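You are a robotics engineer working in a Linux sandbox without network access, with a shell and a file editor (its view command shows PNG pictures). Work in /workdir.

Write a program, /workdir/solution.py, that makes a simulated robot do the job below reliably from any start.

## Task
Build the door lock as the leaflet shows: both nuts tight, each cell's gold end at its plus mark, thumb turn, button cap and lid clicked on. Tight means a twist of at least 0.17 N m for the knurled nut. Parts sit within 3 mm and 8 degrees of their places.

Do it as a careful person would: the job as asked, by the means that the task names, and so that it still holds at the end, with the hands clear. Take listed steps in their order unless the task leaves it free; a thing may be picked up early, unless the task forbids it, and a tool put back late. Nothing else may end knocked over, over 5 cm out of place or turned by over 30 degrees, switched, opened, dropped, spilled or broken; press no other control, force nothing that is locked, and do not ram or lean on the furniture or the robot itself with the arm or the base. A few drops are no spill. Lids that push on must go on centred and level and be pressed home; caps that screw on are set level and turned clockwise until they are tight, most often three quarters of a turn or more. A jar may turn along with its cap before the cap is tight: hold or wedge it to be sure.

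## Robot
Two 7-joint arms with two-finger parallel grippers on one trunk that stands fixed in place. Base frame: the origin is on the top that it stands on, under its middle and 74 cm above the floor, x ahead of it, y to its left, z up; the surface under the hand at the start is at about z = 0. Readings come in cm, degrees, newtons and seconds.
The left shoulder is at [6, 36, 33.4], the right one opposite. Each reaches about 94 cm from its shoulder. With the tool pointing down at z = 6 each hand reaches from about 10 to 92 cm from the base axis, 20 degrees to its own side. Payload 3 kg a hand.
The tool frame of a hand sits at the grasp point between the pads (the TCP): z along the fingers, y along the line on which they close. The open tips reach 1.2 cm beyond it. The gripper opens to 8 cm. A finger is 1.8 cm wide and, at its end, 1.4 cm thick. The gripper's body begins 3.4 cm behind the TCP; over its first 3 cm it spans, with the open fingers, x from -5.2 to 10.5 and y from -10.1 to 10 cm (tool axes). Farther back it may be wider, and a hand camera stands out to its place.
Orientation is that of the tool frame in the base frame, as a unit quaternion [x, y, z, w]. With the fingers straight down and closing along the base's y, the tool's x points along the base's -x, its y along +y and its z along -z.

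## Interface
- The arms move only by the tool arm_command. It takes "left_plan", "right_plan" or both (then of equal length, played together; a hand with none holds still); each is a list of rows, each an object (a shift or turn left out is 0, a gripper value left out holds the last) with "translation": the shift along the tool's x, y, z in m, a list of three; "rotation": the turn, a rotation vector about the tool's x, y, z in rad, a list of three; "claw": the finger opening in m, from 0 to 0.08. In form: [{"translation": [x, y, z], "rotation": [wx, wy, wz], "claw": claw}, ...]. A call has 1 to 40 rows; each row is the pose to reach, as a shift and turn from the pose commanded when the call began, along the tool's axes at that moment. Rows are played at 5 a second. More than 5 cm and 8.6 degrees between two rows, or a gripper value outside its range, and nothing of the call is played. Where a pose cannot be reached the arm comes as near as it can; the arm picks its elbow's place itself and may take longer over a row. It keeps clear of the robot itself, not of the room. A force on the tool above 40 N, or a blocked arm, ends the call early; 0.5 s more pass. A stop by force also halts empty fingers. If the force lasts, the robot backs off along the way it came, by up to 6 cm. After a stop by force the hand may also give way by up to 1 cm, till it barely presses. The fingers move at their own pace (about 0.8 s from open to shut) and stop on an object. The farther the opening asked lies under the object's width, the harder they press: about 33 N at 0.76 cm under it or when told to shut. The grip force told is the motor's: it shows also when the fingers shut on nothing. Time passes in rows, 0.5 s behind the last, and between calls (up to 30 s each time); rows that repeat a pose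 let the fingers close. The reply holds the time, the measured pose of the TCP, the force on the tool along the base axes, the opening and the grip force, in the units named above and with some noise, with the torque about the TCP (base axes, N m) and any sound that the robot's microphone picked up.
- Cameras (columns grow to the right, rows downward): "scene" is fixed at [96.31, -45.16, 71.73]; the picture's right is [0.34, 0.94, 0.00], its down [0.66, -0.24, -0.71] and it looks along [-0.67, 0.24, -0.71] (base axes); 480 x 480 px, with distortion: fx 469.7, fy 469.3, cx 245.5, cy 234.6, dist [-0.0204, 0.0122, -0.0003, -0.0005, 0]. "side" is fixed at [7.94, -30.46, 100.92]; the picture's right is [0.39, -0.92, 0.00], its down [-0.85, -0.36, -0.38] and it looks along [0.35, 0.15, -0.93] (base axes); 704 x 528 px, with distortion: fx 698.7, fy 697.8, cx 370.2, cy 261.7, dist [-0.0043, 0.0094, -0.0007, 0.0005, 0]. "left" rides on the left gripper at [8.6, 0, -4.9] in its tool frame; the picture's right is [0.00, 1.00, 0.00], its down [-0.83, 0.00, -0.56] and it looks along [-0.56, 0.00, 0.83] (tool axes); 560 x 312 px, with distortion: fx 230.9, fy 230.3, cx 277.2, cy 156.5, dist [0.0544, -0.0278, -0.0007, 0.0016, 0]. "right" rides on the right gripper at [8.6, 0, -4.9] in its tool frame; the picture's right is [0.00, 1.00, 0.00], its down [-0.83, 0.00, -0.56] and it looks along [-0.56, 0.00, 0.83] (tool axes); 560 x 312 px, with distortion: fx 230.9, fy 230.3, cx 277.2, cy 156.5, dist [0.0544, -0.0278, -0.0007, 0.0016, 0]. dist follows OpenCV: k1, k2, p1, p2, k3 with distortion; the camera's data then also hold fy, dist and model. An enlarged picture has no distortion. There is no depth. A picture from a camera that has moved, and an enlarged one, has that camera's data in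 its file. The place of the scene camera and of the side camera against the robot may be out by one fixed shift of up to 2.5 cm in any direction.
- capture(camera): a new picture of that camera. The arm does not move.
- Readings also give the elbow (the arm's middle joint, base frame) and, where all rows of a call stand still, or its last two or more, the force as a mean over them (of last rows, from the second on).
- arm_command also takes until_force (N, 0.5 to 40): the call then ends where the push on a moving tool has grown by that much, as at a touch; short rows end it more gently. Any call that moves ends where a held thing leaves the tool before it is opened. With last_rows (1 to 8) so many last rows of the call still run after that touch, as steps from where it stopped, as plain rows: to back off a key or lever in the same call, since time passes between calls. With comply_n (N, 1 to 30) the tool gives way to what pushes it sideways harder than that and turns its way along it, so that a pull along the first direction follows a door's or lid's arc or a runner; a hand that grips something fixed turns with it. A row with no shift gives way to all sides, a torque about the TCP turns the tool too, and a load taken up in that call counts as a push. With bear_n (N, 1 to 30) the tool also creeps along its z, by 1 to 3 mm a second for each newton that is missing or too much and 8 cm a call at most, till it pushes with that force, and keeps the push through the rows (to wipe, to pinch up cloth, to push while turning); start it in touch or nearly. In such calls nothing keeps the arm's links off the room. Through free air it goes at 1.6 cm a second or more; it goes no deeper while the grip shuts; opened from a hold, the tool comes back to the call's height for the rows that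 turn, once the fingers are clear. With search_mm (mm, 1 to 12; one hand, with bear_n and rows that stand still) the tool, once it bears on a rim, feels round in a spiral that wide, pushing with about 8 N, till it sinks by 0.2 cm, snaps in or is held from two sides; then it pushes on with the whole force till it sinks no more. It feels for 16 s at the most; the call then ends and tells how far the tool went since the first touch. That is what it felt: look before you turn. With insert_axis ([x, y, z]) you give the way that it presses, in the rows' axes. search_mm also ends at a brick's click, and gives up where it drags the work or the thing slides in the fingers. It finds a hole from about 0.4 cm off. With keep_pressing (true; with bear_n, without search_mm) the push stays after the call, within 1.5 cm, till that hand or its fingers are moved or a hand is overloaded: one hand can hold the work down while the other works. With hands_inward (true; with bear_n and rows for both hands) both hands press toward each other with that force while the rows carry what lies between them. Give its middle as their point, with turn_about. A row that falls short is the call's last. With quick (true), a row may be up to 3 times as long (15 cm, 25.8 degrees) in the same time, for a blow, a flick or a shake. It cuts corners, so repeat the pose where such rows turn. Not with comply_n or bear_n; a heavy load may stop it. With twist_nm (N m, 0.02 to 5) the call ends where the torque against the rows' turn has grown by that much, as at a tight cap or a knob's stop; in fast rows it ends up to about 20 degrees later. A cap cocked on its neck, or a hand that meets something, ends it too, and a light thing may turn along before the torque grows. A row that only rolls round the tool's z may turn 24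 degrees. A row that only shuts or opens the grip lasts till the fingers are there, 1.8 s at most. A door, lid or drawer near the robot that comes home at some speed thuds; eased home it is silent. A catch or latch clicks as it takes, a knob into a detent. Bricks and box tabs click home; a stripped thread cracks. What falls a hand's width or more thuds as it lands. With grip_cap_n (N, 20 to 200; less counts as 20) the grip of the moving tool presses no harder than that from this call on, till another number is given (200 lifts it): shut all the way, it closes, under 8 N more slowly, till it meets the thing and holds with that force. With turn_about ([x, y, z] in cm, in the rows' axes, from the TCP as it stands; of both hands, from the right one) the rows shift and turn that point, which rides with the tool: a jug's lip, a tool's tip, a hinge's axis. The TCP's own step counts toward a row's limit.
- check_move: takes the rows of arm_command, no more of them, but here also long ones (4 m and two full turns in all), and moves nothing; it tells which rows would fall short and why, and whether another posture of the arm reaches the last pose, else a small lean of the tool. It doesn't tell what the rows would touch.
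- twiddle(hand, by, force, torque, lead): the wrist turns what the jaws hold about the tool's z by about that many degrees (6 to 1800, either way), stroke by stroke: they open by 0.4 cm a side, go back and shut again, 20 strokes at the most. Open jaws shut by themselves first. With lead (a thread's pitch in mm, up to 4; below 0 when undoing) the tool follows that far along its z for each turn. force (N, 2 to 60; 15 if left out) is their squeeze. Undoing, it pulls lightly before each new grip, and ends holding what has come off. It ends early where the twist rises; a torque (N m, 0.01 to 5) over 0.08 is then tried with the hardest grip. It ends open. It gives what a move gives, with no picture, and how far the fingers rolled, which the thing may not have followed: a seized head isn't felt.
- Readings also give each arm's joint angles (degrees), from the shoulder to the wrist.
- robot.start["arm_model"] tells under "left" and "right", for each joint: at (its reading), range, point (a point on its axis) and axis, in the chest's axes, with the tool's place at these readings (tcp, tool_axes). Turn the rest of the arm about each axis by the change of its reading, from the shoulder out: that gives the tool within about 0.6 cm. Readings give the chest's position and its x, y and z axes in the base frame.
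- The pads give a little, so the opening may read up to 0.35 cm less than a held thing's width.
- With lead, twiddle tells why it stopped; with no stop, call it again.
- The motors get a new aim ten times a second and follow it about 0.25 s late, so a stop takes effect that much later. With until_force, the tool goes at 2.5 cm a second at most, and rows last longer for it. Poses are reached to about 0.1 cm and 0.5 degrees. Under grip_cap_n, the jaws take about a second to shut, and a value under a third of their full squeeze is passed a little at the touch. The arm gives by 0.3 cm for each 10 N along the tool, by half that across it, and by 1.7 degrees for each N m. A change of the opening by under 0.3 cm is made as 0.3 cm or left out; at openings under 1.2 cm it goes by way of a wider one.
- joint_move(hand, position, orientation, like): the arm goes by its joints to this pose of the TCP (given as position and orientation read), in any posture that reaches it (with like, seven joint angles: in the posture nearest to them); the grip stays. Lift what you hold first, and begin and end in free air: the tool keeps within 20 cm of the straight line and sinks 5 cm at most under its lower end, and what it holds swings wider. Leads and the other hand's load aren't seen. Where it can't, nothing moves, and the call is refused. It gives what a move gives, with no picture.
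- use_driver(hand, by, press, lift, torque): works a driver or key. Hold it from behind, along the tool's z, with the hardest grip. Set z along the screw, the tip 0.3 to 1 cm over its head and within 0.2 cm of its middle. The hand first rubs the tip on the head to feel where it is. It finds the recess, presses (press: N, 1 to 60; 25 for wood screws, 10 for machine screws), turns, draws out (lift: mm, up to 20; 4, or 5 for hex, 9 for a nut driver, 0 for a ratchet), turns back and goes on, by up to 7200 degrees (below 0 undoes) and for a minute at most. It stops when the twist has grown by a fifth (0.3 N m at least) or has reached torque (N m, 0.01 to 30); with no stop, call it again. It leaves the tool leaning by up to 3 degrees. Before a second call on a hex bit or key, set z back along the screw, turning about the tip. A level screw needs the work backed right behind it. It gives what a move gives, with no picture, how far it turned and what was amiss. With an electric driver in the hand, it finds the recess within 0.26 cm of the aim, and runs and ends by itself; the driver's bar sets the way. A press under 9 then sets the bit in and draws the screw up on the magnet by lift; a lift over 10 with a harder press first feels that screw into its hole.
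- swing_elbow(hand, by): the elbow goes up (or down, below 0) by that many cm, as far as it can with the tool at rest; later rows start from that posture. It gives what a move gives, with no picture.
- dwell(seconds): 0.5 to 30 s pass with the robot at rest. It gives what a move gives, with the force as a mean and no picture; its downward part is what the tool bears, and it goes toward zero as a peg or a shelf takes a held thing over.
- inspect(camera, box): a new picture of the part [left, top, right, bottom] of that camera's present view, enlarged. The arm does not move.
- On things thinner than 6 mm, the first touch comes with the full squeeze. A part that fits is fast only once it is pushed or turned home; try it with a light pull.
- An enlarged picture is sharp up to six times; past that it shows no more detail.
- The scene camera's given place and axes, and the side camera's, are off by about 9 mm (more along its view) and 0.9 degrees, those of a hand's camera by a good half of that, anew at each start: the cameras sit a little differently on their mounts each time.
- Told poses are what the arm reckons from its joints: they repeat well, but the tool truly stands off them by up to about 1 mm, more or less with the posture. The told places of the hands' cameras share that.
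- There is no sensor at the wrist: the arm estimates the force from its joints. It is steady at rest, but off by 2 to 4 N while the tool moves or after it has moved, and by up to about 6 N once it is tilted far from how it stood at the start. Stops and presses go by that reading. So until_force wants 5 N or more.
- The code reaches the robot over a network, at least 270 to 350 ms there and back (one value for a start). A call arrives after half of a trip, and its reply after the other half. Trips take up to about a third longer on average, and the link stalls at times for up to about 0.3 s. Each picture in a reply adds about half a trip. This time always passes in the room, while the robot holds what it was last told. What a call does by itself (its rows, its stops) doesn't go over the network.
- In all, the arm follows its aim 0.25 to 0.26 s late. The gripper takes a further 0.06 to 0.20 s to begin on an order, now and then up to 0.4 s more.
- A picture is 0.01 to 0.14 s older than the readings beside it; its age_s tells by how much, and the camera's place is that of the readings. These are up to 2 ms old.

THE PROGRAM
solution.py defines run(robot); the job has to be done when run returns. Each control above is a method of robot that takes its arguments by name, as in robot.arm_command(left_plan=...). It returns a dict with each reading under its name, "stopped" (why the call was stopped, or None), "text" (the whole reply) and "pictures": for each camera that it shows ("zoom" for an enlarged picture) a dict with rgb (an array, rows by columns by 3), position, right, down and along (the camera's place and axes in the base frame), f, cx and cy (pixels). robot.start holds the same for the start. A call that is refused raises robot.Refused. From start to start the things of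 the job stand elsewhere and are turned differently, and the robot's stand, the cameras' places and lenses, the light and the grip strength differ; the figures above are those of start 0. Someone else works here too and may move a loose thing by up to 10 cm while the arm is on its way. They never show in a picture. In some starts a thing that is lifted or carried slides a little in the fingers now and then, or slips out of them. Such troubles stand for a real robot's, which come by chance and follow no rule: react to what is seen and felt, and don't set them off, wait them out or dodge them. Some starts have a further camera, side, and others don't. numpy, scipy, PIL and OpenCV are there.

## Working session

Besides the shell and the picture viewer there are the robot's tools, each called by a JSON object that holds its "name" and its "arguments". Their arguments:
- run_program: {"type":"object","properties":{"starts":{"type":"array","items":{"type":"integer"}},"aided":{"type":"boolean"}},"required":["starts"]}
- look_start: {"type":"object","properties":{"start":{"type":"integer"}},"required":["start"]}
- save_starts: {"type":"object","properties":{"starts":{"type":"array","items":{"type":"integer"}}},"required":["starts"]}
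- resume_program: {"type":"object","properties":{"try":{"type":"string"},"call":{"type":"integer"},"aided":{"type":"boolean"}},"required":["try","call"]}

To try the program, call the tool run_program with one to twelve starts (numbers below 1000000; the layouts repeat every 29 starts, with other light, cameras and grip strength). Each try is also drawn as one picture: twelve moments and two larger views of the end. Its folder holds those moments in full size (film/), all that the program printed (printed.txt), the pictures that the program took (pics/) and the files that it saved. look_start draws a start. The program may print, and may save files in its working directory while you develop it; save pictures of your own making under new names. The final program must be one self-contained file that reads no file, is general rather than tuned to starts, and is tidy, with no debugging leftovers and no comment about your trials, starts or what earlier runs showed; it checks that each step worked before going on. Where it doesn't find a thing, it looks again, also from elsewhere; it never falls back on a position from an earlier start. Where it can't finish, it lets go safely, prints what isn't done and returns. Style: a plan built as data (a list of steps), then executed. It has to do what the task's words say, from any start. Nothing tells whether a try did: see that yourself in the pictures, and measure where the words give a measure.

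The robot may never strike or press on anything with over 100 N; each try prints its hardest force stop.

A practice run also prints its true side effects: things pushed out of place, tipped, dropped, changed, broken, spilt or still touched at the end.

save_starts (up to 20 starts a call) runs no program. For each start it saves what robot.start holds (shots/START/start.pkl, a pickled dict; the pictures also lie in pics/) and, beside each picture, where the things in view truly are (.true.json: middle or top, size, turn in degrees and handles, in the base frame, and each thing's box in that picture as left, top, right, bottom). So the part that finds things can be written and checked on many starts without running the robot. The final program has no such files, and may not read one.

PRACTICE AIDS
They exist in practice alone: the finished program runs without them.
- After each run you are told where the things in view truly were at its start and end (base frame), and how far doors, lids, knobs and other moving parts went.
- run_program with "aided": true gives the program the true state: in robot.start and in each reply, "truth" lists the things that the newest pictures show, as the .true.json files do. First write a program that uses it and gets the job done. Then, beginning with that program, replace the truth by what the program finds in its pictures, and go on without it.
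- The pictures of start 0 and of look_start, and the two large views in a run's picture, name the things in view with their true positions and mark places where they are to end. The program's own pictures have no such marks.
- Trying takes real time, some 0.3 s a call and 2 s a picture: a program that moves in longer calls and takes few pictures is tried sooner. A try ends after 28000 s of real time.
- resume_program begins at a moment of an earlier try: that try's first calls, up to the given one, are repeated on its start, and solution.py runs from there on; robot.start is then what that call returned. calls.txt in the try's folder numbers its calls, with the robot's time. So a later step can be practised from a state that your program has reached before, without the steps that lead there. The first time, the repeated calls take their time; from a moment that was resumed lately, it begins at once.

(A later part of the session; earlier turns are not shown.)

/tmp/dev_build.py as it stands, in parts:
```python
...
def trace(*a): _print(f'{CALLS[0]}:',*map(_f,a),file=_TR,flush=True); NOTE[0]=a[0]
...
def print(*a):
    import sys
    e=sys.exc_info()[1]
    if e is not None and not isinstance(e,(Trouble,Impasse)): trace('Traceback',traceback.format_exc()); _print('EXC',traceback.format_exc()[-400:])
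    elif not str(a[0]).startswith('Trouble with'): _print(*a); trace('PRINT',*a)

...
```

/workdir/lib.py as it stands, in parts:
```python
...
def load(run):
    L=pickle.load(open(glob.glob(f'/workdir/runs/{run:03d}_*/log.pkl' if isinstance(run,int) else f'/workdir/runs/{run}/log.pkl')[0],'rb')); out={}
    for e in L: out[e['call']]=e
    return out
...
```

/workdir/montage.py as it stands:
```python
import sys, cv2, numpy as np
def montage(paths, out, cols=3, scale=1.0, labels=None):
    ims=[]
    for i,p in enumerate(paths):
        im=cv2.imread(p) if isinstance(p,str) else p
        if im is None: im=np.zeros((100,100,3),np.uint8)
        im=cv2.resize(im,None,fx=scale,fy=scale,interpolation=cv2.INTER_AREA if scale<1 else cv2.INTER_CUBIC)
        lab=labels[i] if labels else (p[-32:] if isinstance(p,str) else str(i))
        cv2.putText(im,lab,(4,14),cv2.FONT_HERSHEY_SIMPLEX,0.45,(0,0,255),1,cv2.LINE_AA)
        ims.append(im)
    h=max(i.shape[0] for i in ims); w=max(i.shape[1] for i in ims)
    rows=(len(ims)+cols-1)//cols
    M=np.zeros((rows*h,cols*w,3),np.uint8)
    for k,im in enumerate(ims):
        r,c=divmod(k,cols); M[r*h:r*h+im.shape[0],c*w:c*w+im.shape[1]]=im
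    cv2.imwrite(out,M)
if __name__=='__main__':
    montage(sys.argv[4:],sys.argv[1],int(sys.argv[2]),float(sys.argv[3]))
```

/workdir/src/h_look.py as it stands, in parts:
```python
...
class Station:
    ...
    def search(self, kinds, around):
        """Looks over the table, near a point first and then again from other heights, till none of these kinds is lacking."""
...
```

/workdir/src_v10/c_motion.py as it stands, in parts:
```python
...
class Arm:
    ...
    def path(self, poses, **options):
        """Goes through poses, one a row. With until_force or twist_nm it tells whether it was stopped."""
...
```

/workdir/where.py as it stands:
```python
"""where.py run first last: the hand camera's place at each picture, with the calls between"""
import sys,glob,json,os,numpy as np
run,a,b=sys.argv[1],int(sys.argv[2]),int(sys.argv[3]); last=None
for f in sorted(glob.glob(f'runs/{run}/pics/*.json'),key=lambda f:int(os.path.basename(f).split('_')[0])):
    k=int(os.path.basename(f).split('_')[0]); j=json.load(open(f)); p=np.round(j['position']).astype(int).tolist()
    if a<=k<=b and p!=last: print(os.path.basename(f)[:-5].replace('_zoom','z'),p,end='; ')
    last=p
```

```bash
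cd /workdir && cp final_v5.py solution.py; grep -n -i "stop\b\|stops so far\| N$" runs/030_start7/printed.txt runs/041_start70/printed.txt runs/025_start1/printed.txt | grep -i "so far\|limit\|STRIKE" | cut -c1-330 | head; cat exp/strike.py; grep -h "passed its limit" runs/0[3-5]*/printed.txt | wc -l
```

```text
_call2=Link.call; _HIT=[0]
def _watch(self,control,**k):
    before={h:self.room.posture[h].copy() for h in HANDS}
    r=_call2(self,control,**k)
    if control=='joint_move':
        h=k['hand']; trace('jm',h,np.array(k['position']),'like',np.array(k['like'])*SENSE[h],'got',self.room.posture[h])
        if r.get('stopped'):
            _HIT[0]+=1; trace('STRIKE',h,before[h],r['text']); _print('STRIKE',CALLS[0],h,before[h].tolist(),(np.array(k['like'])*SENSE[h]).tolist(),r['text'])
            trace('walls',self.room.walls,'base',B[0].base.at)
            for c in self.robot.start['pictures']: _call2(self,'capture',camera=c)
    if control=='capture' and (_HIT[0] or CALLS[0]>640): raise Impasse('enough')
    return r
Link.call=_watch
_search=Station.search
def _s(self,kinds,around):
    _search(self,kinds,around); trace('after search lacks',[k.name for k in kinds if self.bench.lacks(k)])
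Station.search=_s
Builder.withdraw=lambda self: None
2
```

```bash
cd /workdir && ls runs/041_start70 runs/030_start7; cat exp/dev.py | head -70; grep -l "passed its limit\|STOP" runs/*/*.txt | wc -l
```

```text
runs/030_start7:
calls.txt
film.png
printed.txt
solution.py
trace.txt

runs/041_start70:
calls.txt
film
film.png
log.pkl
pics
printed.txt
solution.py
trace.txt

import pickle, time as _time, traceback
LOG=[]; NOTE=['']; CALLS=[0]
def said(link): return ' | '.join(l for l in link.readings['text'].split('\n') if not l.startswith(('t:','left_','right_','chest','left joints','right joints')))[:700]
def _f(a):
    if isinstance(a,np.ndarray): return '['+' '.join(f'{x:.2f}' for x in a.ravel())+']'
    return f'{a:.2f}' if isinstance(a,(float,np.floating)) else str(a)
_TR=open('trace.txt','w')
def trace(*a): _print(f'{CALLS[0]}:',*map(_f,a),file=_TR,flush=True); NOTE[0]=a[0]
_call=Link.call; SAID=['']
def _logged(self,control,**k):
    CALLS[0]+=1
    try: r=_call(self,control,**k)
    except Refusal as e:
        CALLS[0]-=1; trace('REFUSED',control,str(e)[-70:],np.array(k.get('position',[0.])),np.array(k.get('like',[0.]))); raise
    SAID[0]=said(self)+' '+str({n:r.get(n) for h in HANDS if h+'_plan' in k for n in (h+'_position',h+'_force',h+'_joint angles')})
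    if r.get('heard') or r.get('stopped') and 'as much as was asked' not in str(r['stopped']): trace('   >>',control,r.get('heard'),str(r.get('stopped'))[:200])
    for c,p in r.get('pictures',{}).items():
        LOG.append(dict(call=CALLS[0],cam=k.get('camera'),box=k.get('box'),pic=dict(p,rgb=cv2.imencode('.png',p['rgb'])[1]),read={a:b for a,b in self.readings.items() if a not in('pictures','arm_model')},state=STATE()))
    return r
Link.call=_logged
B=[None]; TALL=[None]
_moved=LEAFLET_STAND.moved
def _mv(T): TALL[0]=T; return _moved(T)
LEAFLET_STAND.moved=_mv
def STATE():
    b=B[0]
    return b and dict(things=[(t.kind.name,t.at.copy(),t.fitted,t.kind.rest.tolist() if t.perched else t.kind.part.lies.index(t.kind)) for t in b.bench.things],mount={h:a.mount.copy() for h,a in b.arms.items()},leaflet=1,tall=TALL[0])
def save(): pickle.dump(LOG,open('log.pkl','wb'))
_KIND={'dead bolt':BOLT,'round buzzer':BUZZER,'worm motor':MOTOR,'large gear':LARGE_GEAR,'small gear':SMALL_GEAR,'circuit board':BOARD,'lock cover':COVER,'teal cell':CELL,'knurled nut':NUT,'thumb turn':TURN,'red button cap':CAP,'battery lid':LID}
def truth_things(robot):
    out={}
    for t in robot.start['truth']:
        if t['name'] in _KIND:
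            k=_KIND[t['name']]; z=t['centre'][2]-t['size'][2]/2; T=pose((*t['centre'][:2],z if z>.12 else 0),t['yaw'])
            out[tuple(t['centre'])]=Thing(k,T@shift(-1.12) if k is MOTOR else T)
    return list(out.values())
def true_now(link,kind):
    out=[]
    for t in link.readings.get('truth',[]):
        if _KIND.get(t['name']) is kind.part:
            T=pose(t['centre'],t['yaw'])@shift(z=-t['size'][2]/2); out.append((T@shift(-1.12) if kind is MOTOR else T,t.get('tilt',0)))
    return out
def truth_of(link,part): return [(t['centre'],t['tilt'] if 'tilt' in t else 0) for t in link.readings.get('truth',[]) if _KIND.get(t['name']) is part]
def truly(link,kind,at):
    c=true_now(link,kind)
    if not c: return ''
    T,tilt=min(c,key=lambda T:norm((T[0]-at)[:3,3])); d=(at-T)[:3,3]
    return f"{'TRUE' if norm(d)<1.2 else 'FALSE'} {_f(d)} {wrap(yaw_of(at)-yaw_of(T),kind.period):.0f} tilt {tilt}"
def _tinit(self,*a): Exception.__init__(self,*a); trace('   !! trouble:',*a,*([SAID[0]] if 'where it was sent' in a[0] or 'met something' in a[0] else []))
Trouble.__init__=_tinit

_print=print
def print(*a):
    import sys
    e=sys.exc_info()[1]
    if e is not None and not isinstance(e,(Trouble,Impasse)): trace('Traceback',traceback.format_exc()); _print('EXC',traceback.format_exc()[-400:])
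    elif not str(a[0]).startswith('Trouble with'): _print(*a); trace('PRINT',*a)
31
```

```bash
cd /workdir && python - <<'EOF'
import glob,re
n=0
for f in sorted(glob.glob('runs/*/trace.txt')):
    L=open(f).read().split('\n')
    for i,l in enumerate(L):
        m=re.search(r'passed its limit at (\d+) N',l)
        if m and '>>' in l:
            nxt=next((x for x in L[i+1:i+4] if '>>' not in x),'')
            prev=next((x for x in L[i-1:max(i-4,0):-1] if '>>' not in x),'')
            part=next((x.split('==')[1].split(' ')[1:3] for x in L[i::-1] if '==' in x),'')
            print(f.split('/')[1],l.split(':')[0],m.group(1)+'N',' '.join(part),'|',prev[:40],'|',nxt[:80])
print(len(glob.glob('runs/*/trace.txt')))
EOF
```

```text
015_start0 92 64N cell direct | 91: touch [0.05 -0.09 0.54] [-0.70 0.50  | 92: pressed [-0.04 0.01 0.13] [-0.30 2.30 -0.80] 0
015_start0 141 40N cell direct | 140: touch [-0.07 -0.01 0.66] [-2.00 1.9 | 141: pressed [0.04 -0.18 0.09] [1.00 0.00 0.50] 0
015_start0 385 61N nut direct | 384: down True [0.06 -0.05 0.30] [0.10 - | 385: searched [0.01 -0.02 -0.27] [-0.40 -2.20 1.50]
015_start0 388 59N nut direct | 386: in hand [0.24 -0.00 -0.29 0.01 0.00 | 388: twiddle [-0.08 -0.12 0.61] 41.00 1 [-1.50 -0.60 4.50] 1.93 0
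015_start0 390 54N nut direct | 388: twiddle [-0.08 -0.12 0.61] 41.00 1  | 390: twiddle [-0.11 -0.11 0.59] 11.00 1 [1.20 -1.70 0.00] 1.93 0
015_start0 392 40N nut direct | 390: twiddle [-0.11 -0.11 0.59] 11.00 1  | 392: twiddle [-0.11 -0.11 0.59] 0.00 0 [-0.10 -1.40 -1.80] 1.93 0
015_start0 394 47N nut direct | 392: twiddle [-0.11 -0.11 0.59] 0.00 0 [ | 394: twiddle [-0.18 0.00 0.64] 109.00 2 [-1.40 -2.90 5.40] 1.93 0
015_start0 443 105N nut direct | 441: twiddle [-0.04 -0.19 0.07] 720.00 5 | 443: twiddle [0.03 -0.07 -0.08] 90.00 2 [2.20 -1.30 3.20] 1.20 0
015_start1 192 40N cell direct | 191: touch [0.02 -0.06 0.60] [1.00 -1.00 | 192: pressed [0.08 -0.13 0.08] [0.30 -1.80 -1.90] 0
015_start16 168 40N cell direct | 167: touch [-0.02 0.01 0.46] [-0.70 -1.0 | 168: pressed [0.07 0.12 0.06] [-0.90 -0.70 2.40] 0
015_start2 156 41N cell direct | 155: touch [0.08 -0.00 0.48] [0.80 -0.10 | 156: pressed [0.07 -0.15 0.14] [1.10 0.80 2.00] 0
015_start3 134 40N cell direct | 133: touch [0.03 -0.07 0.68] [0.80 -0.40 | 134: pressed [-0.04 -0.17 0.11] [-0.80 1.90 -0.90] 0
015_start5 186 64N cell direct | 185: touch [0.07 -0.00 0.67] [-0.10 -0.3 | 186: pressed [0.09 -0.18 0.12] [-0.40 0.50 2.10] 0
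015_start5 210 61N cell direct | 209: touch [-0.05 -0.02 0.68] [-1.10 -0. | 210: pressed [0.05 -0.20 0.08] [-1.40 1.00 0.90] 0
015_start5 251 50N cell direct | 250: touch [-0.04 0.00 0.57] [-0.80 0.50 | 251: pressed [0.09 0.04 0.11] [1.10 -0.10 -0.80] 0
016_start5 22 96N  |  | 22:    !! trouble: the left arm was stopped on its way
020_start1 98 40N cell direct | 94: down True [0.04 0.03 0.21] [-0.20 1. | 98: pressed [-0.01 -0.04 0.09] [0.90 -0.90 1.20] 0 TRUE [-0.01 -0.00 -0.01] 0 ti
020_start6 225 40N cell direct | 221: down True [-0.03 0.00 0.19] [-0.60  | 225: pressed [0.03 -0.03 0.06] [-1.00 0.30 1.00] 0 TRUE [-0.10 0.12 -0.03] 0 til
021_start8 304 40N tip bolt | 302: near [-0.11 -0.01 -0.03 -0.00 -0.01 | 304: grip [0.03 -0.03 0.00 -0.16 0.00 -0.22] 1.98 2.00 [28.50]
025_start1 227 95N buzzer direct | 225: down False [-0.01 0.01 0.04] [-1.00 | 227:    !! trouble: the left hand did not get where it was sent
025_start9 119 40N cell direct | 115: down True [-0.02 -0.01 0.27] [0.50  | 119: pressed [0.12 -0.04 0.09] [0.80 -0.10 -0.10] 0 TRUE [-0.12 0.16 -0.06] -0 t
030_start7 131 49N cell direct | 126: down True [0.00 -0.00 0.22] [0.10 - | 131: pressed [0.00 -0.07 0.09] [-1.30 0.20 5.70] 0 TRUE [0.12 0.05 -0.05] 0 tilt
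030_start7 155 98N cell direct | 150: down True [0.00 0.04 0.21] [1.00 0. | 155: pressed [0.09 -0.06 0.09] [2.00 1.60 3.50] 0 TRUE [-0.10 0.05 -0.06] 0 tilt
033_start16 172 40N cell direct | 169: pressed [0.04 -0.06 0.18] [3.80 0.2 | 172: pressed [-0.11 0.06 0.11] [1.90 -0.90 1.30] 0 TRUE [-0.04 0.15 -0.06] 0 til
033_start8 240 40N cell direct | 237: pressed [-0.09 0.10 0.27] [-0.40 0. | 240: pressed [0.12 -0.08 0.21] [-0.50 -1.30 4.00] 0 TRUE [0.02 0.02 -0.11] -1 ti
033_start8 390 40N small gear | 389: near [-0.04 0.04 -0.03 -0.00 -0.00  | 390:    !! trouble: the hand met something stops so far: 2, the hardest at 40 N 
039_start40 116 40N cell direct | 113: pressed [0.02 0.20 0.17] [-0.30 1.4 | 116: pressed [-0.09 0.05 0.10] [2.10 2.70 3.30] 0 TRUE [-0.08 0.02 -0.02] -1 til
039_start44 760 44N nut direct | 759: down True [0.08 0.00 0.17] [1.00 -0 | 760:    !! trouble: the right hand was stopped
039_start44 762 44N nut direct | 760:    !! trouble: the right hand was s | 762:    !! trouble: the right hand was stopped
039_start44 1207 40N lid direct | 1206: host [-0.09 0.13 -0.06 0.01 -0.00  | 1207:    !! trouble: the left hand was stopped
039_start46 794 47N lid direct | 793: host [-0.07 0.01 -0.05 0.00 -0.00 0 | 794:    !! trouble: the left hand was stopped
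040_start61 226 49N cell direct | 223: pressed [-0.01 -0.04 0.18] [-0.50 - | 226: pressed [0.09 0.17 0.09] [1.30 1.30 3.30] 0 TRUE [-0.07 -0.00 -0.03] 1 tilt
040_start63 154 40N cell direct | 151: pressed [-0.16 0.13 0.17] [0.60 -0. | 154: pressed [-0.12 -0.00 0.08] [0.00 -0.50 1.50] 0 TRUE [-0.05 0.15 -0.08] -1 t
041_start60 237 40N cell direct | 234: pressed [0.12 -0.04 0.10] [2.80 -0. | 237: pressed [-0.17 -0.02 0.05] [-0.50 -0.10 0.60] 0 TRUE [-0.06 0.12 -0.01] -1 
041_start70 321 142N buzzer direct | 319: near [0.04 -0.05 -0.03 0.00 0.00 0. | 321: grip [-0.07 0.00 -0.08 -0.25 0.03 -0.09] 1.21 1.40 [30.40]
047_start74 99 40N cell direct | 96: pressed [0.07 -0.03 0.21] [-2.20 2.7 | 99: pressed [-0.08 0.07 0.10] [-1.80 2.70 1.50] 0 TRUE [0.01 0.06 -0.05] -0 tilt
047_start74 285 50N cell direct | 284: down True [-0.19 -0.09 0.39] [-1.90 | 285: slid True [0.11 0.11 0.39] [-1.00 2.40 3.60]
047_start76 227 65N cell direct | 224: pressed [-0.00 -0.07 0.19] [0.80 -1 | 227: pressed [-0.04 -0.04 0.11] [0.10 1.40 0.40] 0 TRUE [-0.12 0.04 -0.09] -1 ti
047_start78 195 44N cell relay | 194: near [-0.04 0.00 -0.01 0.00 0.00 -0 | 195:    !! trouble: the hand met something stops so far: 1, the hardest at 44 N 
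057_start86 352 50N cell direct | 350: pressed [-0.06 0.03 0.54] [1.20 0.5 | 352: pressed [0.19 0.29 0.19] [0.80 -0.90 1.00] 0 TRUE [-0.14 0.12 -0.27] -0 til
057_start87 185 40N cell direct | 179: down True [-0.04 -0.03 0.26] [1.00  | 185: pressed [0.14 -0.03 0.19] [0.50 -1.00 -1.00] 0 TRUE [-0.06 0.12 -0.38] 9 ti
140
```

```bash
cd /workdir && cat src/i_steps.py | head -70; python - <<'EOF'
import glob,re,numpy as np
rows=[]
for f in sorted(glob.glob('runs/0[3-5]*/trace.txt')):
    if int(f.split('/')[1][:3])<33: continue
    L=open(f).read().split('\n'); part=None; cur=None
    for i,l in enumerate(L):
        if '==' in l: part=l.split('==')[1].split()[0]; cur=dict(run=f.split('/')[1],p=[],stop=[],down=None); rows.append(cur) if part=='cell' else None
        if part!='cell': continue
        v=re.findall(r'\[([-\d. ]+)\]',l)
        if ': down' in l: cur['down']=float(v[0].split()[2]); cur['td']=float(v[2].split()[2]) if len(v)>2 and 'TRUE' in l else np.nan
        if ': pressed' in l: cur['p'].append([float(x) for x in v[0].split()]+[float(v[2].split()[2]) if len(v)>2 and 'TRUE' in l else np.nan])
        m=re.search(r'limit at (\d+) N',l)
        if m and '>>' in l: cur['stop'].append((len(cur['p']),int(m.group(1))))
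r=[x for x in rows if len(x['p'])==2]
print(len(r),len([x for x in rows if len(x['p'])>2]))
A=np.array([[x['down'],x['td'],x['p'][0][2],x['p'][0][3],x['p'][1][2],x['p'][1][3],np.hypot(*x['p'][0][:2]),np.hypot(*x['p'][1][:2])] for x in r])
print('down, true, z1, true1, z2, true2, lat1, lat2'); print(np.nanpercentile(A,[2,10,50,90,98],axis=0).round(2))
for x,a in zip(r,A):
    if x['stop']: print(x['run'],x['stop'],a.round(2))
EOF
```

```text
# ---------------------------------------------------------------- the leaflet's steps

@dataclass(eq=False)
class Step:
    """A part and its seat in the base's frame.

    The part meets its guides `entry` above the seat and is let go `stop` above it. `finish` is what makes it fast,
    and `spots` are the places along its y at which it is pressed, one after the other. A part that `spins` in its
    seat is pushed home while the fingers still hold it straight.
    """
    kind: Kind
    seat: np.ndarray
    entry: float
    finish: str = ''
    stop: float = 0.0
    spots: tuple = (0.0,)
    spins: bool = False

    @property
    def slack(self):
        """How far short the part may stop and still be in its guides; a cell rests on its springs."""
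        return 0.35 if self.finish == 'press' else min(0.3, 0.45 * (self.entry - self.stop))

    @property
    def sink(self):
        """How far the part goes down on a thread."""
        return self.stop if self.finish == 'screw' else 0.0


COVER_SEAT = shift(4.3, 0, DECK)
COVER_TOP = DECK + 3.4


def leaflet_steps(plus_ends):
    """The plan, for a holder with its plus marks at these ends (1 or -1 along y).

    A cell is pressed down at its plus end first, so that the nub does not catch on the holder's wall.
    """
    return [*(Step(CELL, pose((x, 0, DECK), 90 - 90 * end), 1.0, 'press', 0.65, (2.9, -2.9)) for x, end in zip(SLOTS, plus_ends)),
            Step(BUZZER, shift(*RING, DECK), 0.4),
            Step(BOLT, shift(BOLT_PIN[0] + 2.14, BOLT_PIN[1], DECK), 1.05),
            Step(BOARD, shift(1.3, -3.22, 2.2), 0.75),
            Step(MOTOR, shift(*CRADLE, DECK), 0.4),
            Step(LARGE_GEAR, shift(*SPINDLE, 2.2), 4.55),
            Step(SMALL_GEAR, shift(*POST, 2.2), 1.75),
            Step(COVER, COVER_SEAT, 5.1),
            *(Step(NUT, shift(*stud, COVER_TOP), 0.9, 'screw', 0.6) for stud in STUDS),
            Step(CAP, COVER_SEAT @ shift(*STEM, 3.4), 0.65, 'click'),
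            Step(TURN, shift(*SPINDLE, DECK + 4.6), 0.5, 'click', spins=True),
            Step(LID, shift(-6.3, 0, DECK), 3.4, 'click')]
265 26
down, true, z1, true1, z2, true2, lat1, lat2
[[ 0.02 -0.38  0.08 -0.42  0.01 -0.13  0.01  0.02]
 [ 0.12 -0.34  0.12 -0.39  0.04 -0.1   0.03  0.04]
 [ 0.22 -0.26  0.18 -0.36  0.09 -0.07  0.08  0.11]
 [ 0.3  -0.17  0.21 -0.24  0.13 -0.02  0.15  0.17]
 [ 0.34 -0.05  0.24 -0.08  0.15  0.    0.19  0.2 ]]
033_start16 [(1, 40)] [ 0.22 -0.31  0.18 -0.36  0.11 -0.06  0.07  0.13]
033_start8 [(1, 40)] [ 0.31 -0.36  0.27 -0.41  0.21 -0.11  0.13  0.14]
040_start61 [(1, 49)] [ 0.26 -0.28  0.18 -0.33  0.09 -0.03  0.04  0.19]
041_start60 [(1, 40)] [ 0.17 -0.16  0.1  -0.31  0.05 -0.01  0.13  0.17]
047_start74 [(1, 40)] [ 0.3  -0.3   0.21 -0.35  0.1  -0.05  0.08  0.11]
047_start76 [(1, 65)] [ 0.27 -0.34  0.19 -0.39  0.11 -0.09  0.07  0.06]
057_start87 [(0, 40)] [ 0.26 -0.33  0.19 -0.38  0.07 -0.08  0.14  0.16]
```

```bash
cd /workdir && cat /tmp/v.py; cat polar.py; for s in 147 148 155; do echo; echo == $s; cat runs/060_start$s/printed.txt; python where.py 060_start$s 0 3000 | tr ';' '\n' | tail -62 | tr '\n' ';' | cut -c1-1900; done
```

```text
import sys,glob,json,os,cv2,numpy as np
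def flat(run,x,y,yaw,z0,W,N,pick,minres=12):
    c,s=np.cos(np.radians(yaw)),np.sin(np.radians(yaw)); g=(np.arange(N)-N/2)/N*W; U,V=np.meshgrid(g,g)
    P=np.stack([x+c*U+s*V,y+s*U-c*V,0*U+z0],-1); out=[]
    for f in sorted(glob.glob(f'runs/{run}/pics/*.json'),key=lambda f:int(os.path.basename(f).split('_')[0])):
        if 'scene' in f or 'side' in f: continue
        j=json.load(open(f)); d=P-np.array(j['position']); z=d@np.array(j['along'])
        if z.min()<3 or j['f']/z.mean()<minres: continue
        u=j['cx']+j['f']*(d@np.array(j['right']))/z; v=j['cy']+j['f']*(d@np.array(j['down']))/z
        w,h=2*j['cx'],2*j['cy']
        im=None
        if not (0<u[N//2,N//2]<1200 and 0<v[N//2,N//2]<800): continue
        im=cv2.imread(f[:-5]+'.png'); h,w=im.shape[:2]
        cov=((u>0)&(u<w)&(v>0)&(v<h)).mean()
        if cov<0.6: continue
        o=cv2.remap(im,u.astype('f4'),v.astype('f4'),cv2.INTER_CUBIC); sc=pick(o.astype(float)+1,cov)
        cv2.putText(o,run[9:]+' '+os.path.basename(f).split('_')[0],(4,14),0,.5,(0,0,255),1); out.append((sc,o))
    return [o for _,o in sorted(out,key=lambda t:-t[0])]
def teal(o,cov):
    b,g,r=o.transpose(2,0,1); return (((b/r>1.3)&(g/r>1.3)&(g>15))|((r/b>1.6)&(g/b>1.3)&(r>30))).mean()
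def orange(o,cov):
    b,g,r=o.transpose(2,0,1); m=(r/g>1.5)&(g/b>1.5)&(r>50); N=len(m)
    return (m[int(.35*N):int(.6*N),int(.6*N):int(.85*N)].mean()>0.2)*cov*(1+m.mean())
A=[(136,26.9,-12,-45),(137,26.9,-12,-45),(138,25.5,-12.5,-90),(139,26.9,-12,-45),(140,26.9,-12,-45),(141,26.9,-12,-45),(142,26.9,-12,-45),(143,26.9,-12,-45),(144,30.5,-17.5,-90),(145,26.9,-12,-45)]
t=[]
for k,x,y,yaw in (A[0],A[6]): t+=flat(f'059_start{k}',x,y,yaw,2.3,9,240,teal,9)[:3]
cv2.imwrite('view/b.png',np.hstack(t)); t=[]
for k,x,y,yaw in A:
    c,s=np.cos(np.radians(yaw)),np.sin(np.radians(yaw))
    t+=flat(f'059_start{k}',x+10.6*c,y+10.6*s,yaw,2.8,14,310,orange,9)[:1]
cv2.imwrite('view/a.png',np.vstack([np.hstack(t[:5]),np.hstack(t[5:])])); t=[]
for k,*_ in A:
    fs=sorted(glob.glob(f'runs/059_start{k}/pics/*zoom.png'),key=lambda f:int(os.path.basename(f).split('_')[0]))
    a=cv2.imread(sorted(glob.glob(f'runs/059_start{k}/film/*.png'))[-1]); a=cv2.resize(a,(310,int(310*a.shape[0]/a.shape[1]))); c=np.zeros((490,310,3),np.uint8); c[:min(310,len(a))]=a[:310]
    b=cv2.imread(fs[-1]); b=cv2.resize(b,(310,173)); c[315:488]=b
    cv2.putText(c,str(k),(4,14),0,.5,(0,0,255),1); t.append(c)
cv2.imwrite('view/c.png',np.vstack([np.hstack(t[:5]),np.hstack(t[5:])]))
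"""polar.py run:x:y:yaw ...: from each run's own pictures, the empty holder and a late view of it with four cells, laid flat"""
import sys,glob,json,os,cv2,numpy as np
rows=[]
for a in sys.argv[1:]:
    run,x,y,yaw=a.split(':'); c,s=np.cos(np.radians(float(yaw))),np.sin(np.radians(float(yaw)))
    N=220; g=(np.arange(N)-N/2)/N*9; U,V=np.meshgrid(g,g)
    P=np.stack([float(x)+c*U+s*V,float(y)+s*U-c*V,0*U+2.3],-1); views=[]
    for f in sorted(glob.glob(f'runs/{run}/pics/*.json'),key=lambda f:int(os.path.basename(f).split('_')[0])):
        if 'scene' in f or 'side' in f: continue
        j=json.load(open(f)); d=P-np.array(j['position']); z=d@np.array(j['along'])
        if z.min()<3 or j['f']/z.mean()<9: continue
        u=j['cx']+j['f']*(d@np.array(j['right']))/z; v=j['cy']+j['f']*(d@np.array(j['down']))/z
        im=cv2.imread(f[:-5]+'.png'); h,w=im.shape[:2]
        if ((u>0)&(u<w)&(v>0)&(v<h))[50:-50,40:-40].mean()<0.97: continue
        o=cv2.remap(im,u.astype('f4'),v.astype('f4'),cv2.INTER_CUBIC); b,gr,r=o.astype(float).transpose(2,0,1)+1
        teal=(b/r>1.4)&(gr/r>1.4)&(gr>20); gold=(r/b>1.6)&(gr/b>1.3)&(r>30)
        cols=[slice(int(N/2+(k-.4)*N/9),int(N/2+(k+.4)*N/9)) for k in (-2.7,-.9,.9,2.7)]
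        full=min(teal[95:125,k].mean() for k in cols)>0.5 and min(gold[45:175,k].mean() for k in cols)>0.1
        views.append((full,os.path.basename(f).split('_')[0],o,j['f']/z.mean()))
    pair=[next(v for v in views if v[3]>20),([v for v in views if v[0]] or views)[-1]]
    for t,n,o,_ in pair: cv2.putText(o,run[9:]+' '+n,(4,14),0,.5,(0,0,255),1)
    rows.append(np.hstack([p[2] for p in pair]))
while len(rows)%3: rows.append(0*rows[0])
cv2.imwrite('view/b.png',np.vstack([np.hstack(rows[i:i+3]) for i in range(0,len(rows),3)]))

== 147
Trouble with the buzzer: the left hand did not get where it was sent.
Trouble with the bolt: it is not under the hand.
Trouble with the board: it does not go into its seat.
The lock is built.
 492_left [39, 8, 31]; 496_left [29, -22, 32]; 507_left [40, -20, 27]; 513_left [31, 7, 18]; 516z [31, 6, 9]; 517z [31, 7, 9]; 527z [27, -34, 11]; 534z [27, -34, 19]; 539_left [22, -5, 18]; 542z [21, -5, 9]; 550z [34, -16, 10]; 557z [34, -16, 19]; 561_left [55, 11, 18]; 564z [55, 11, 9]; 573z [40, -26, 15]; 581z [40, -26, 19]; 589_right [18, 11, 18]; 592z [17, 11, 9]; 597z [36, 9, 18]; 613z [37, 9, 9]; 621z [40, -35, 12]; 628z [40, -35, 19]; 635_right [42, -62, 22]; 639z [42, -62, 12]; 647z [38, -2, 22]; 660_left [31, 14, 22]; 663z [31, 14, 12]; 672z [32, -29, 19]; 680z [28, -20, 19]; 684_left [44, 20, 17]; 687z [44, 19, 9]; 694z [25, -17, 14]; 839z [25, -17, 19]; 845_right [30, -52, 20]; 848z [29, -50, 11]; 855z [41, 6, 20]; 868_left [38, 11, 17]; 871z [38, 10, 9]; 880z [32, -25, 14]; 982z [35, -25, 19]; 989_right [36, -36, 20]; 992z [35, -33, 11]; 1000z [41, 6, 20]; 1012_left [38, 11, 17]; 1015z [38, 11, 9]; 1022z [19, -22, 13]; 1034z [19, -22, 19]; 1042_right [31, -50, 24]; 1045z [31, -40, 14]; 1057z [43, 13, 24]; 1071_left [43, 12, 18]; 1074z [43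, 12, 9]; 1081z [32, -19, 15]; 1101z [32, -19, 19]; 1108_right [38, -42, 20]; 1111z [38, -42, 11]; 1118z [40, -3, 20]; 1131_left [40, 15, 20]; 1134z [39, 15, 11]; 1141z [30, -12, 16]; 1155z [31, -9, 19]; 

== 148
The lock is built.
 407z [23, -8, 10]; 423z [25, -6, 19]; 425z [28, -13, 23]; 432_right [42, -41, 17]; 435z [42, -40, 9]; 443z [37, -10, 10]; 452z [37, -10, 19]; 459_left [37, -24, 18]; 463z [37, -24, 9]; 469z [42, -18, 11]; 478z [42, -18, 19]; 481_left [15, -11, 16]; 484z [15, -13, 7]; 491z [48, -16, 16]; 498_left [63, -31, 18]; 501z [63, -31, 9]; 509z [24, -14, 11]; 516z [24, -14, 19]; 524_right [27, 3, 18]; 527z [27, 3, 9]; 537z [66, -22, 18]; 543_right [57, -25, 36]; 549_right [49, -32, 18]; 552z [48, -32, 9]; 558z [47, -53, 18]; 566_right [59, -52, 18]; 569z [59, -52, 9]; 580z [40, -21, 10]; 592z [41, -21, 19]; 597_right [21, 11, 18]; 600z [21, 11, 9]; 611z [39, -11, 15]; 619z [39, -11, 19]; 628_left [42, -2, 18]; 631z [42, -2, 9]; 637z [29, -22, 12]; 644z [29, -22, 19]; 653_right [62, -38, 22]; 656z [62, -39, 12]; 668z [36, -19, 19]; 676z [27, -22, 19]; 685_left [57, -20, 17]; 688z [57, -20, 9]; 694z [22, -15, 14]; 826z [22, -15, 19]; 833_right [42, -34, 18]; 836z [42, -34, 9]; 843z [49, -23, 14]; 934z [49, -23, 19]; 941_left [50, -35, 17]; 944z [50, -35, 9]; 951z [23, -13, 13]; 963z [23, -13, 19]; 966_left [58, -6, 18]; 969z [58, -6, 10]; 977z [29, -13, 15]; 992z [29, -12, 19]; 995_left [38, 0, 20]; 998z [38, 0, 11]; 1004z [23, -8, 16]; 1017z [21, -6, 19]; 

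== 155
Trouble with the buzzer: the right arm was stopped on its way.
Trouble with the buzzer: the right arm was stopped on its way.
The lock is built.
 446z [41, 22, 9]; 453z [23, -17, 11]; 463z [23, -17, 19]; 474_right [44, 11, 18]; 477z [45, 11, 9]; 484z [52, 11, 18]; 498_left [43, 20, 18]; 502z [43, 19, 9]; 509z [22, -12, 11]; 516z [22, -11, 19]; 519_left [32, 6, 18]; 522z [32, 6, 9]; 529z [29, -29, 10]; 538z [29, -29, 19]; 547_right [12, 13, 18]; 550z [12, 13, 9]; 556z [38, 14, 18]; 572z [37, 14, 9]; 580z [35, -21, 15]; 587z [35, -21, 19]; 591_left [21, -13, 18]; 594z [21, -13, 9]; 601z [20, -22, 12]; 611z [20, -22, 19]; 618_right [45, -52, 22]; 621z [45, -52, 12]; 631z [37, 11, 22]; 637_right [44, 11, 36]; 647_left [55, 11, 22]; 650z [55, 11, 12]; 659z [26, -23, 19]; 668z [34, -26, 19]; 671_left [47, -39, 17]; 674z [47, -38, 9]; 681z [20, -12, 14]; 813z [22, -10, 19]; 821_right [28, -52, 20]; 824z [26, -51, 11]; 832z [41, 11, 20]; 845_left [38, 14, 17]; 848z [37, 14, 9]; 856z [32, -20, 14]; 944z [34, -21, 19]; 947_left [41, -40, 20]; 950z [42, -42, 11]; 956z [42, 11, 20]; 963_left [39, 16, 17]; 966z [39, 15, 9]; 973z [22, -11, 13]; 986z [22, -11, 19]; 996_right [34, -46, 18]; 999z [34, -46, 10]; 1009z [44, -1, 18]; 1024_left [44, 17, 18]; 1027z [43, 17, 10]; 1034z [27, -14, 15]; 1049z [26, -14, 19]; 1052_left [48, -25, 20]; 1055z [48, -25, 11]; 1061z [26, -7, 16]; 1075z [25, -4, 19]; 
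```

```bash
cd /workdir && cat > /tmp/w.py <<'EOF'
import glob,json,os,cv2,numpy as np
num=lambda f:int(os.path.basename(f).split('_')[0])
def tile(f,w,h,label):
    a=cv2.imread(f); s=min(w/a.shape[1],h/a.shape[0]); a=cv2.resize(a,None,fx=s,fy=s,interpolation=cv2.INTER_AREA); c=np.zeros((h,w,3),np.uint8); c[:a.shape[0],:a.shape[1]]=a[:h,:w]
    cv2.putText(c,label,(4,16),0,.55,(0,0,255),2); return c
ins,ends=[],[]
for k in range(146,156):
    fs=[f for f in sorted(glob.glob(f'runs/060_start{k}/pics/*.json'),key=num) if 'scene' not in f and 'side' not in f]
    z=[round(json.load(open(f))['position'][2]) for f in fs]
    # the longest gap in numbering is the first nut's screwing; the cover's pick-up is the 22 -> 12 descent before it
    gaps=np.diff([num(f) for f in fs]); nut=min(np.argsort(gaps)[-2:])
    cov=[i for i in range(1,nut) if z[i] in (12,13) and z[i-1]>=21 and z[i-1]<=24]
    cov=[i for i in cov if num(fs[i])>num(fs[nut])-260][0]
    j=max(i for i in range(cov) if z[i]==19 and 'zoom' in fs[i])
    ins.append(tile(fs[j][:-5]+'.png',520,290,f'{k} #{num(fs[j])}'))
    ends.append(np.vstack([tile(sorted(glob.glob(f'runs/060_start{k}/film/*.png'))[-1],310,310,str(k)),tile([f for f in fs if 'zoom' in f][-1][:-5]+'.png',310,175,'')]))
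ins+= [0*ins[0]]*2
cv2.imwrite('view/a.png',np.vstack([np.hstack(ins[i:i+3]) for i in range(0,12,3)]))
cv2.imwrite('view/c.png',np.vstack([np.hstack(ends[:5]),np.hstack(ends[5:])]))
EOF
python /tmp/w.py
```

```text
(no output)
```

View /workdir/view/a.png

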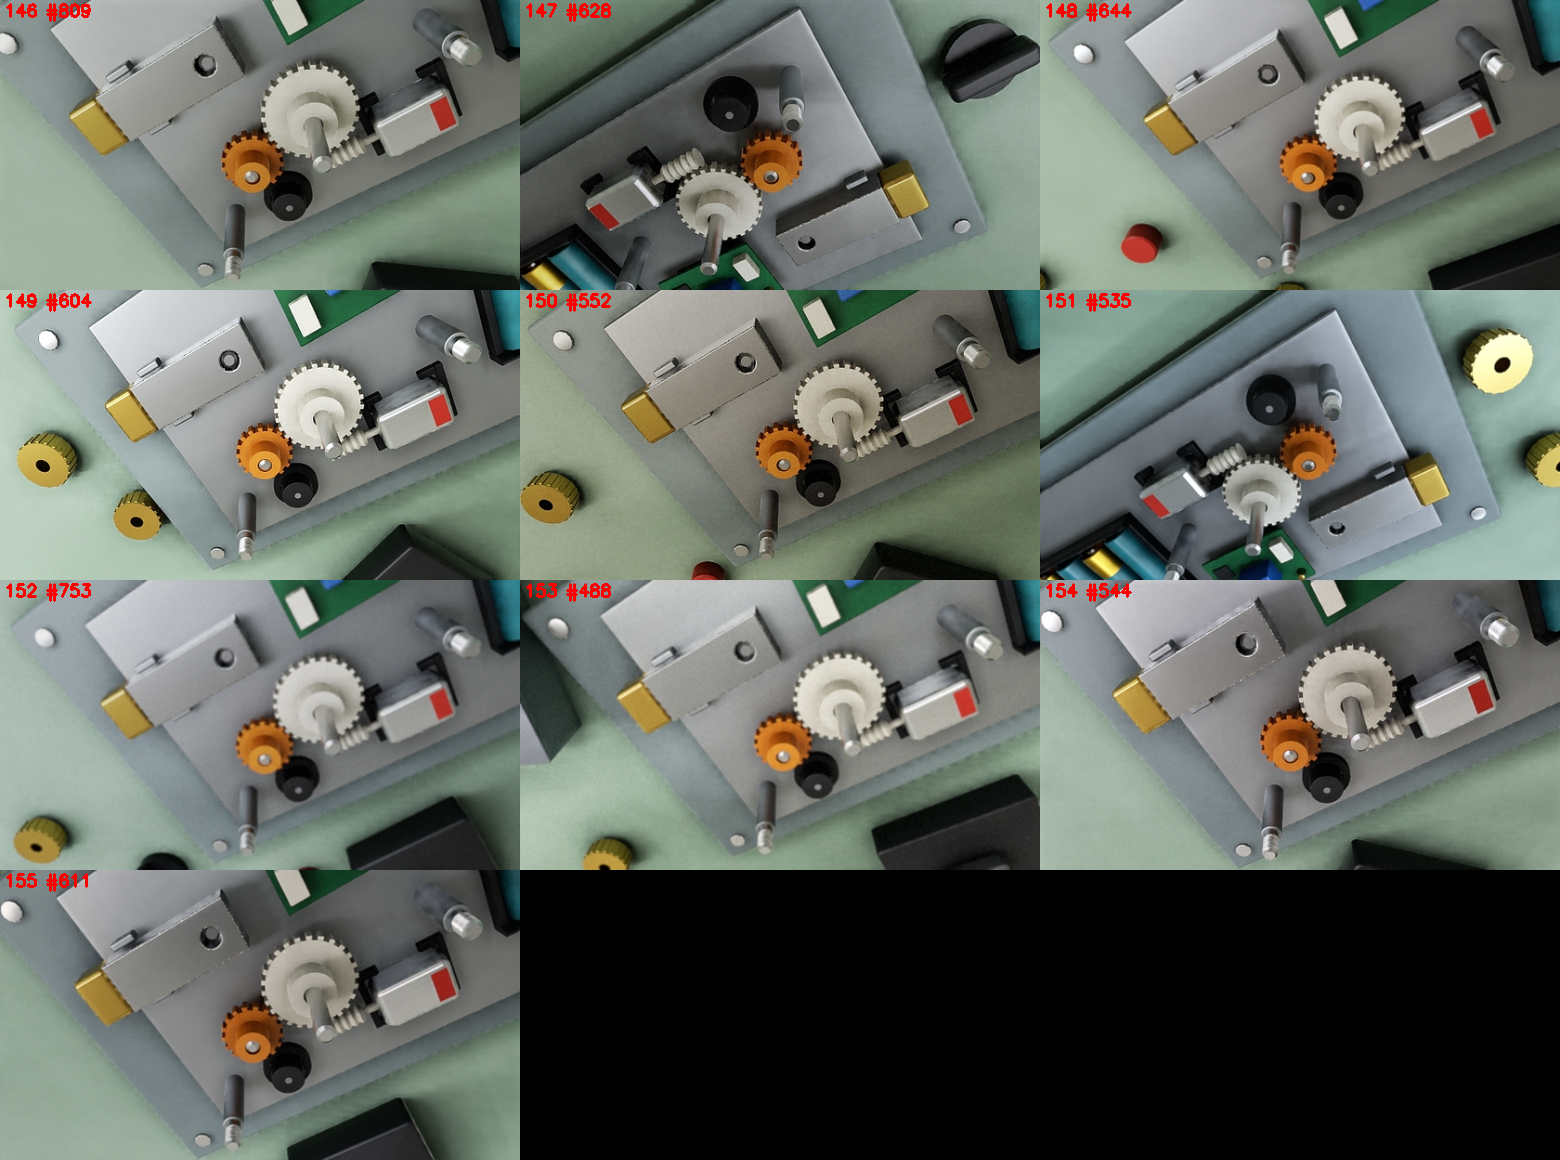

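View /workdir/view/c.png

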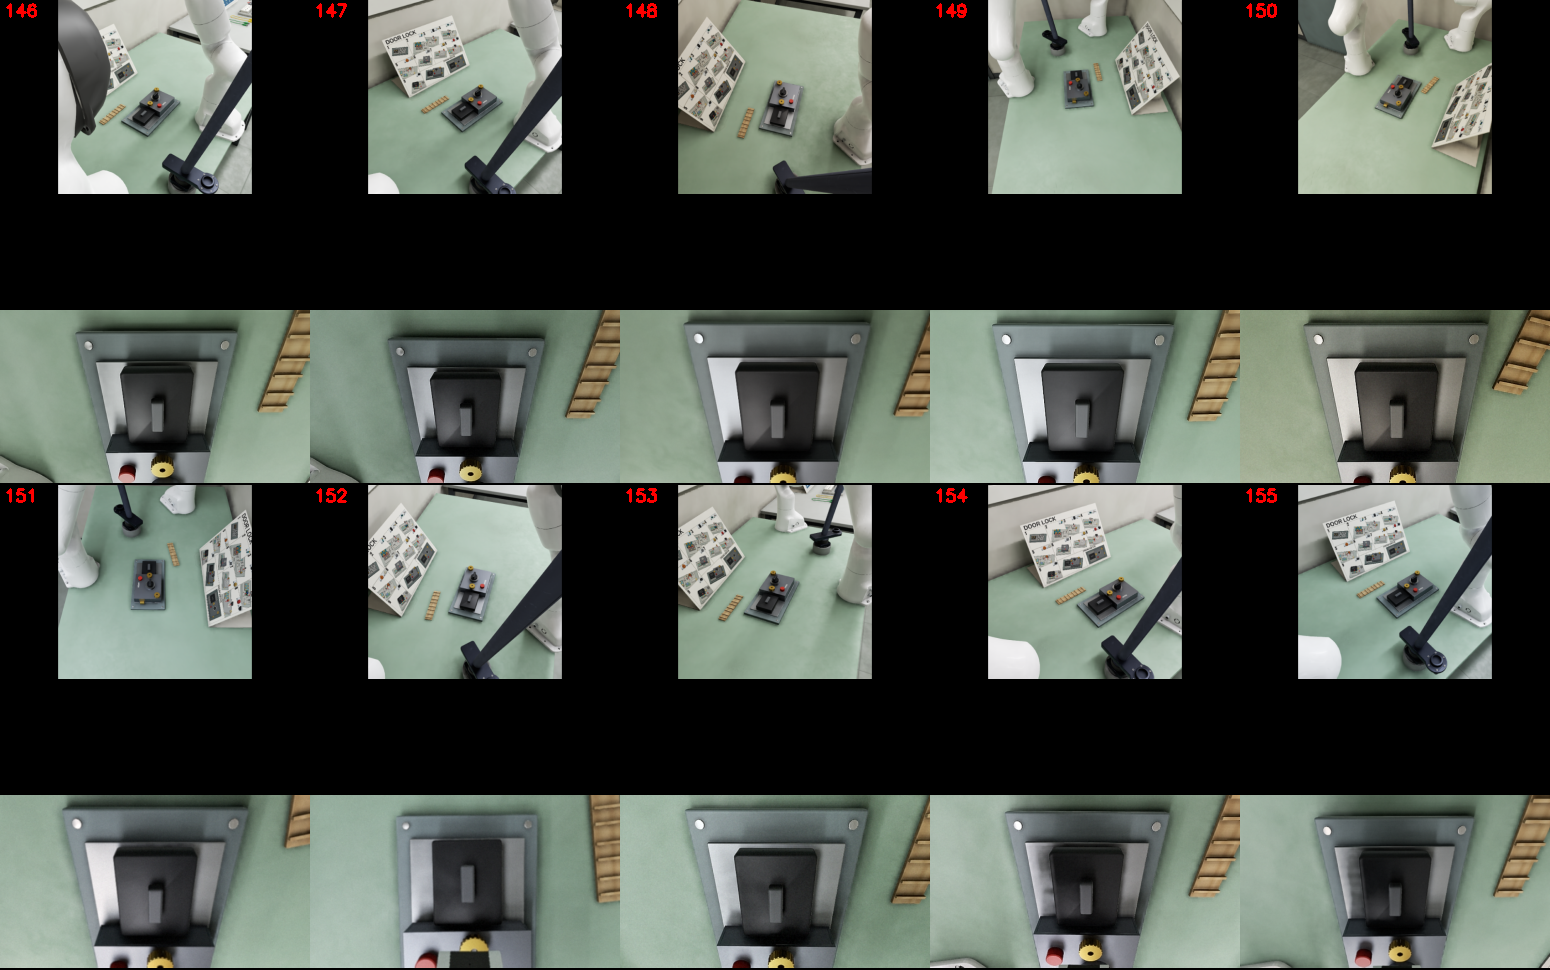

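```bash
cd /workdir && cmp solution.py runs/060_start146/solution.py && echo identical; grep -nE "trace\(|truth|open\(|pickle|np\.load|imread|imwrite|LAST\b|B\[0\]" solution.py | head; head -24 solution.py; tail -14 solution.py
```

```text
identical
2274:        def lies_open(thing):
2278:        misses, pictures = {thing: 0 for thing in things if lies_open(thing)}, []
"""Builds the door lock of the leaflet with two arms and their hand cameras.

Lengths are in cm and angles in degrees unless a name says otherwise. A pose is a 4 x 4 matrix.
"""
import itertools
from collections import Counter
from contextlib import suppress
from dataclasses import dataclass, replace
from functools import cache, cached_property, partial

import cv2
import numpy as np
from scipy import ndimage
from scipy.spatial import ConvexHull
from scipy.spatial.distance import cdist
from scipy.spatial.transform import Rotation


# ---------------------------------------------------------------- poses

def pose(xyz=(0, 0, 0), yaw=0.0):
    """A shift and a turn about z."""
    c, s = np.cos(np.radians(yaw)), np.sin(np.radians(yaw))
    return np.array([[c, -s, 0, xyz[0]], [s, c, 0, xyz[1]], [0, 0, 1, xyz[2]], [0, 0, 0, 1.0]])

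def run(robot):
    builder = Builder(robot)
    steps = leaflet_steps((1, 1, 1, 1))
    try:
        steps = leaflet_steps(builder.survey())
        builder.make_way(steps)
        builder.build(steps)
    except (Impasse, *SETBACKS) as trouble:
        print(f'Stopped: {trouble}.')
    finally:
        builder.withdraw()
    left = builder.undone(steps)
    print('Not done: ' + ', '.join(step.kind.name for step in left) if left else 'The lock is built.')
```

{"name": "run_program", "arguments": {"starts": [156]}}

```text
start 156: the program ran to its end; ended at 3211 s after 1584 calls; force stops 0; side effects: none; picture: runs/068_start156/film.png
truly, at the start (base frame, cm): dead bolt middle [10.0, -21.0, 0.7], turned -33.0 degrees; round buzzer middle [22.7, 1.7, 0.7], turned 96.0 degrees; worm motor middle [23.9, -3.2, 0.9], turned 13.0 degrees; large gear middle [29.7, 25.7, 0.8], turned -165.0 degrees; small gear middle [27.9, 6.8, 0.8], turned 99.0 degrees; circuit board middle [35.3, 8.2, 0.8], turned 140.0 degrees; lock cover middle [53.2, -51.5, 2.3], turned -122.0 degrees; teal cell middle [47.0, 0.9, 0.7], turned -81.0 degrees; teal cell middle [38.5, -6.3, 1.2], turned -77.0 degrees; teal cell middle [36.1, -13.1, 0.7], turned -152.0 degrees; teal cell middle [47.1, -13.7, 0.7], turned -148.0 degrees; knurled nut middle [19.7, -39.0, 0.7], turned -42.0 degrees; knurled nut middle [36.7, -51.3, 0.7], turned -21.0 degrees; thumb turn middle [48.3, -37.8, 1.1], turned -1.0 degrees; red button cap middle [37.7, -30.4, 0.6], turned -90.0 degrees; battery lid middle [41.3, -22.4, 1.6], turned -175.0 degrees
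truly, at the end (base frame, cm): dead bolt middle [24.0, -33.1, 1.7], turned -87.0 degrees; round buzzer middle [29.8, -25.6, 2.3], turned 41.0 degrees; worm motor middle [23.9, -3.2, 0.9], turned 13.0 degrees; large gear middle [29.7, 25.7, 0.8], turned -165.0 degrees; small gear middle [27.9, 6.8, 0.8], turned 99.0 degrees; circuit board middle [35.3, 8.2, 0.8], turned 140.0 degrees; lock cover middle [53.2, -51.5, 2.3], turned -122.0 degrees; teal cell middle [25.6, -15.2, 2.3], turned 90.0 degrees; teal cell middle [25.5, -9.8, 2.3], turned -90.0 degrees; teal cell middle [25.6, -11.6, 2.3], turned 90.0 degrees; teal cell middle [25.6, -13.4, 2.3], turned -90.0 degrees; knurled nut middle [42.7, 14.2, 0.7], turned -50.0 degrees; knurled nut middle [36.7, -51.3, 0.7], turned -21.0 degrees; thumb turn middle [48.3, -37.8, 1.1], turned -1.0 degrees; red button cap middle [37.7, -30.4, 0.6], turned -90.0 degrees; battery lid middle [41.3, -22.4, 1.6], turned -175.0 degrees
Trouble with the bolt: the left hand was stopped.
Trouble with the bolt: it does not lie as it did.
Stopped: no hand can take the bolt.
Not done: bolt, board, motor, large gear, small gear, cover, nut, nut, button cap, thumb turn, lid
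```

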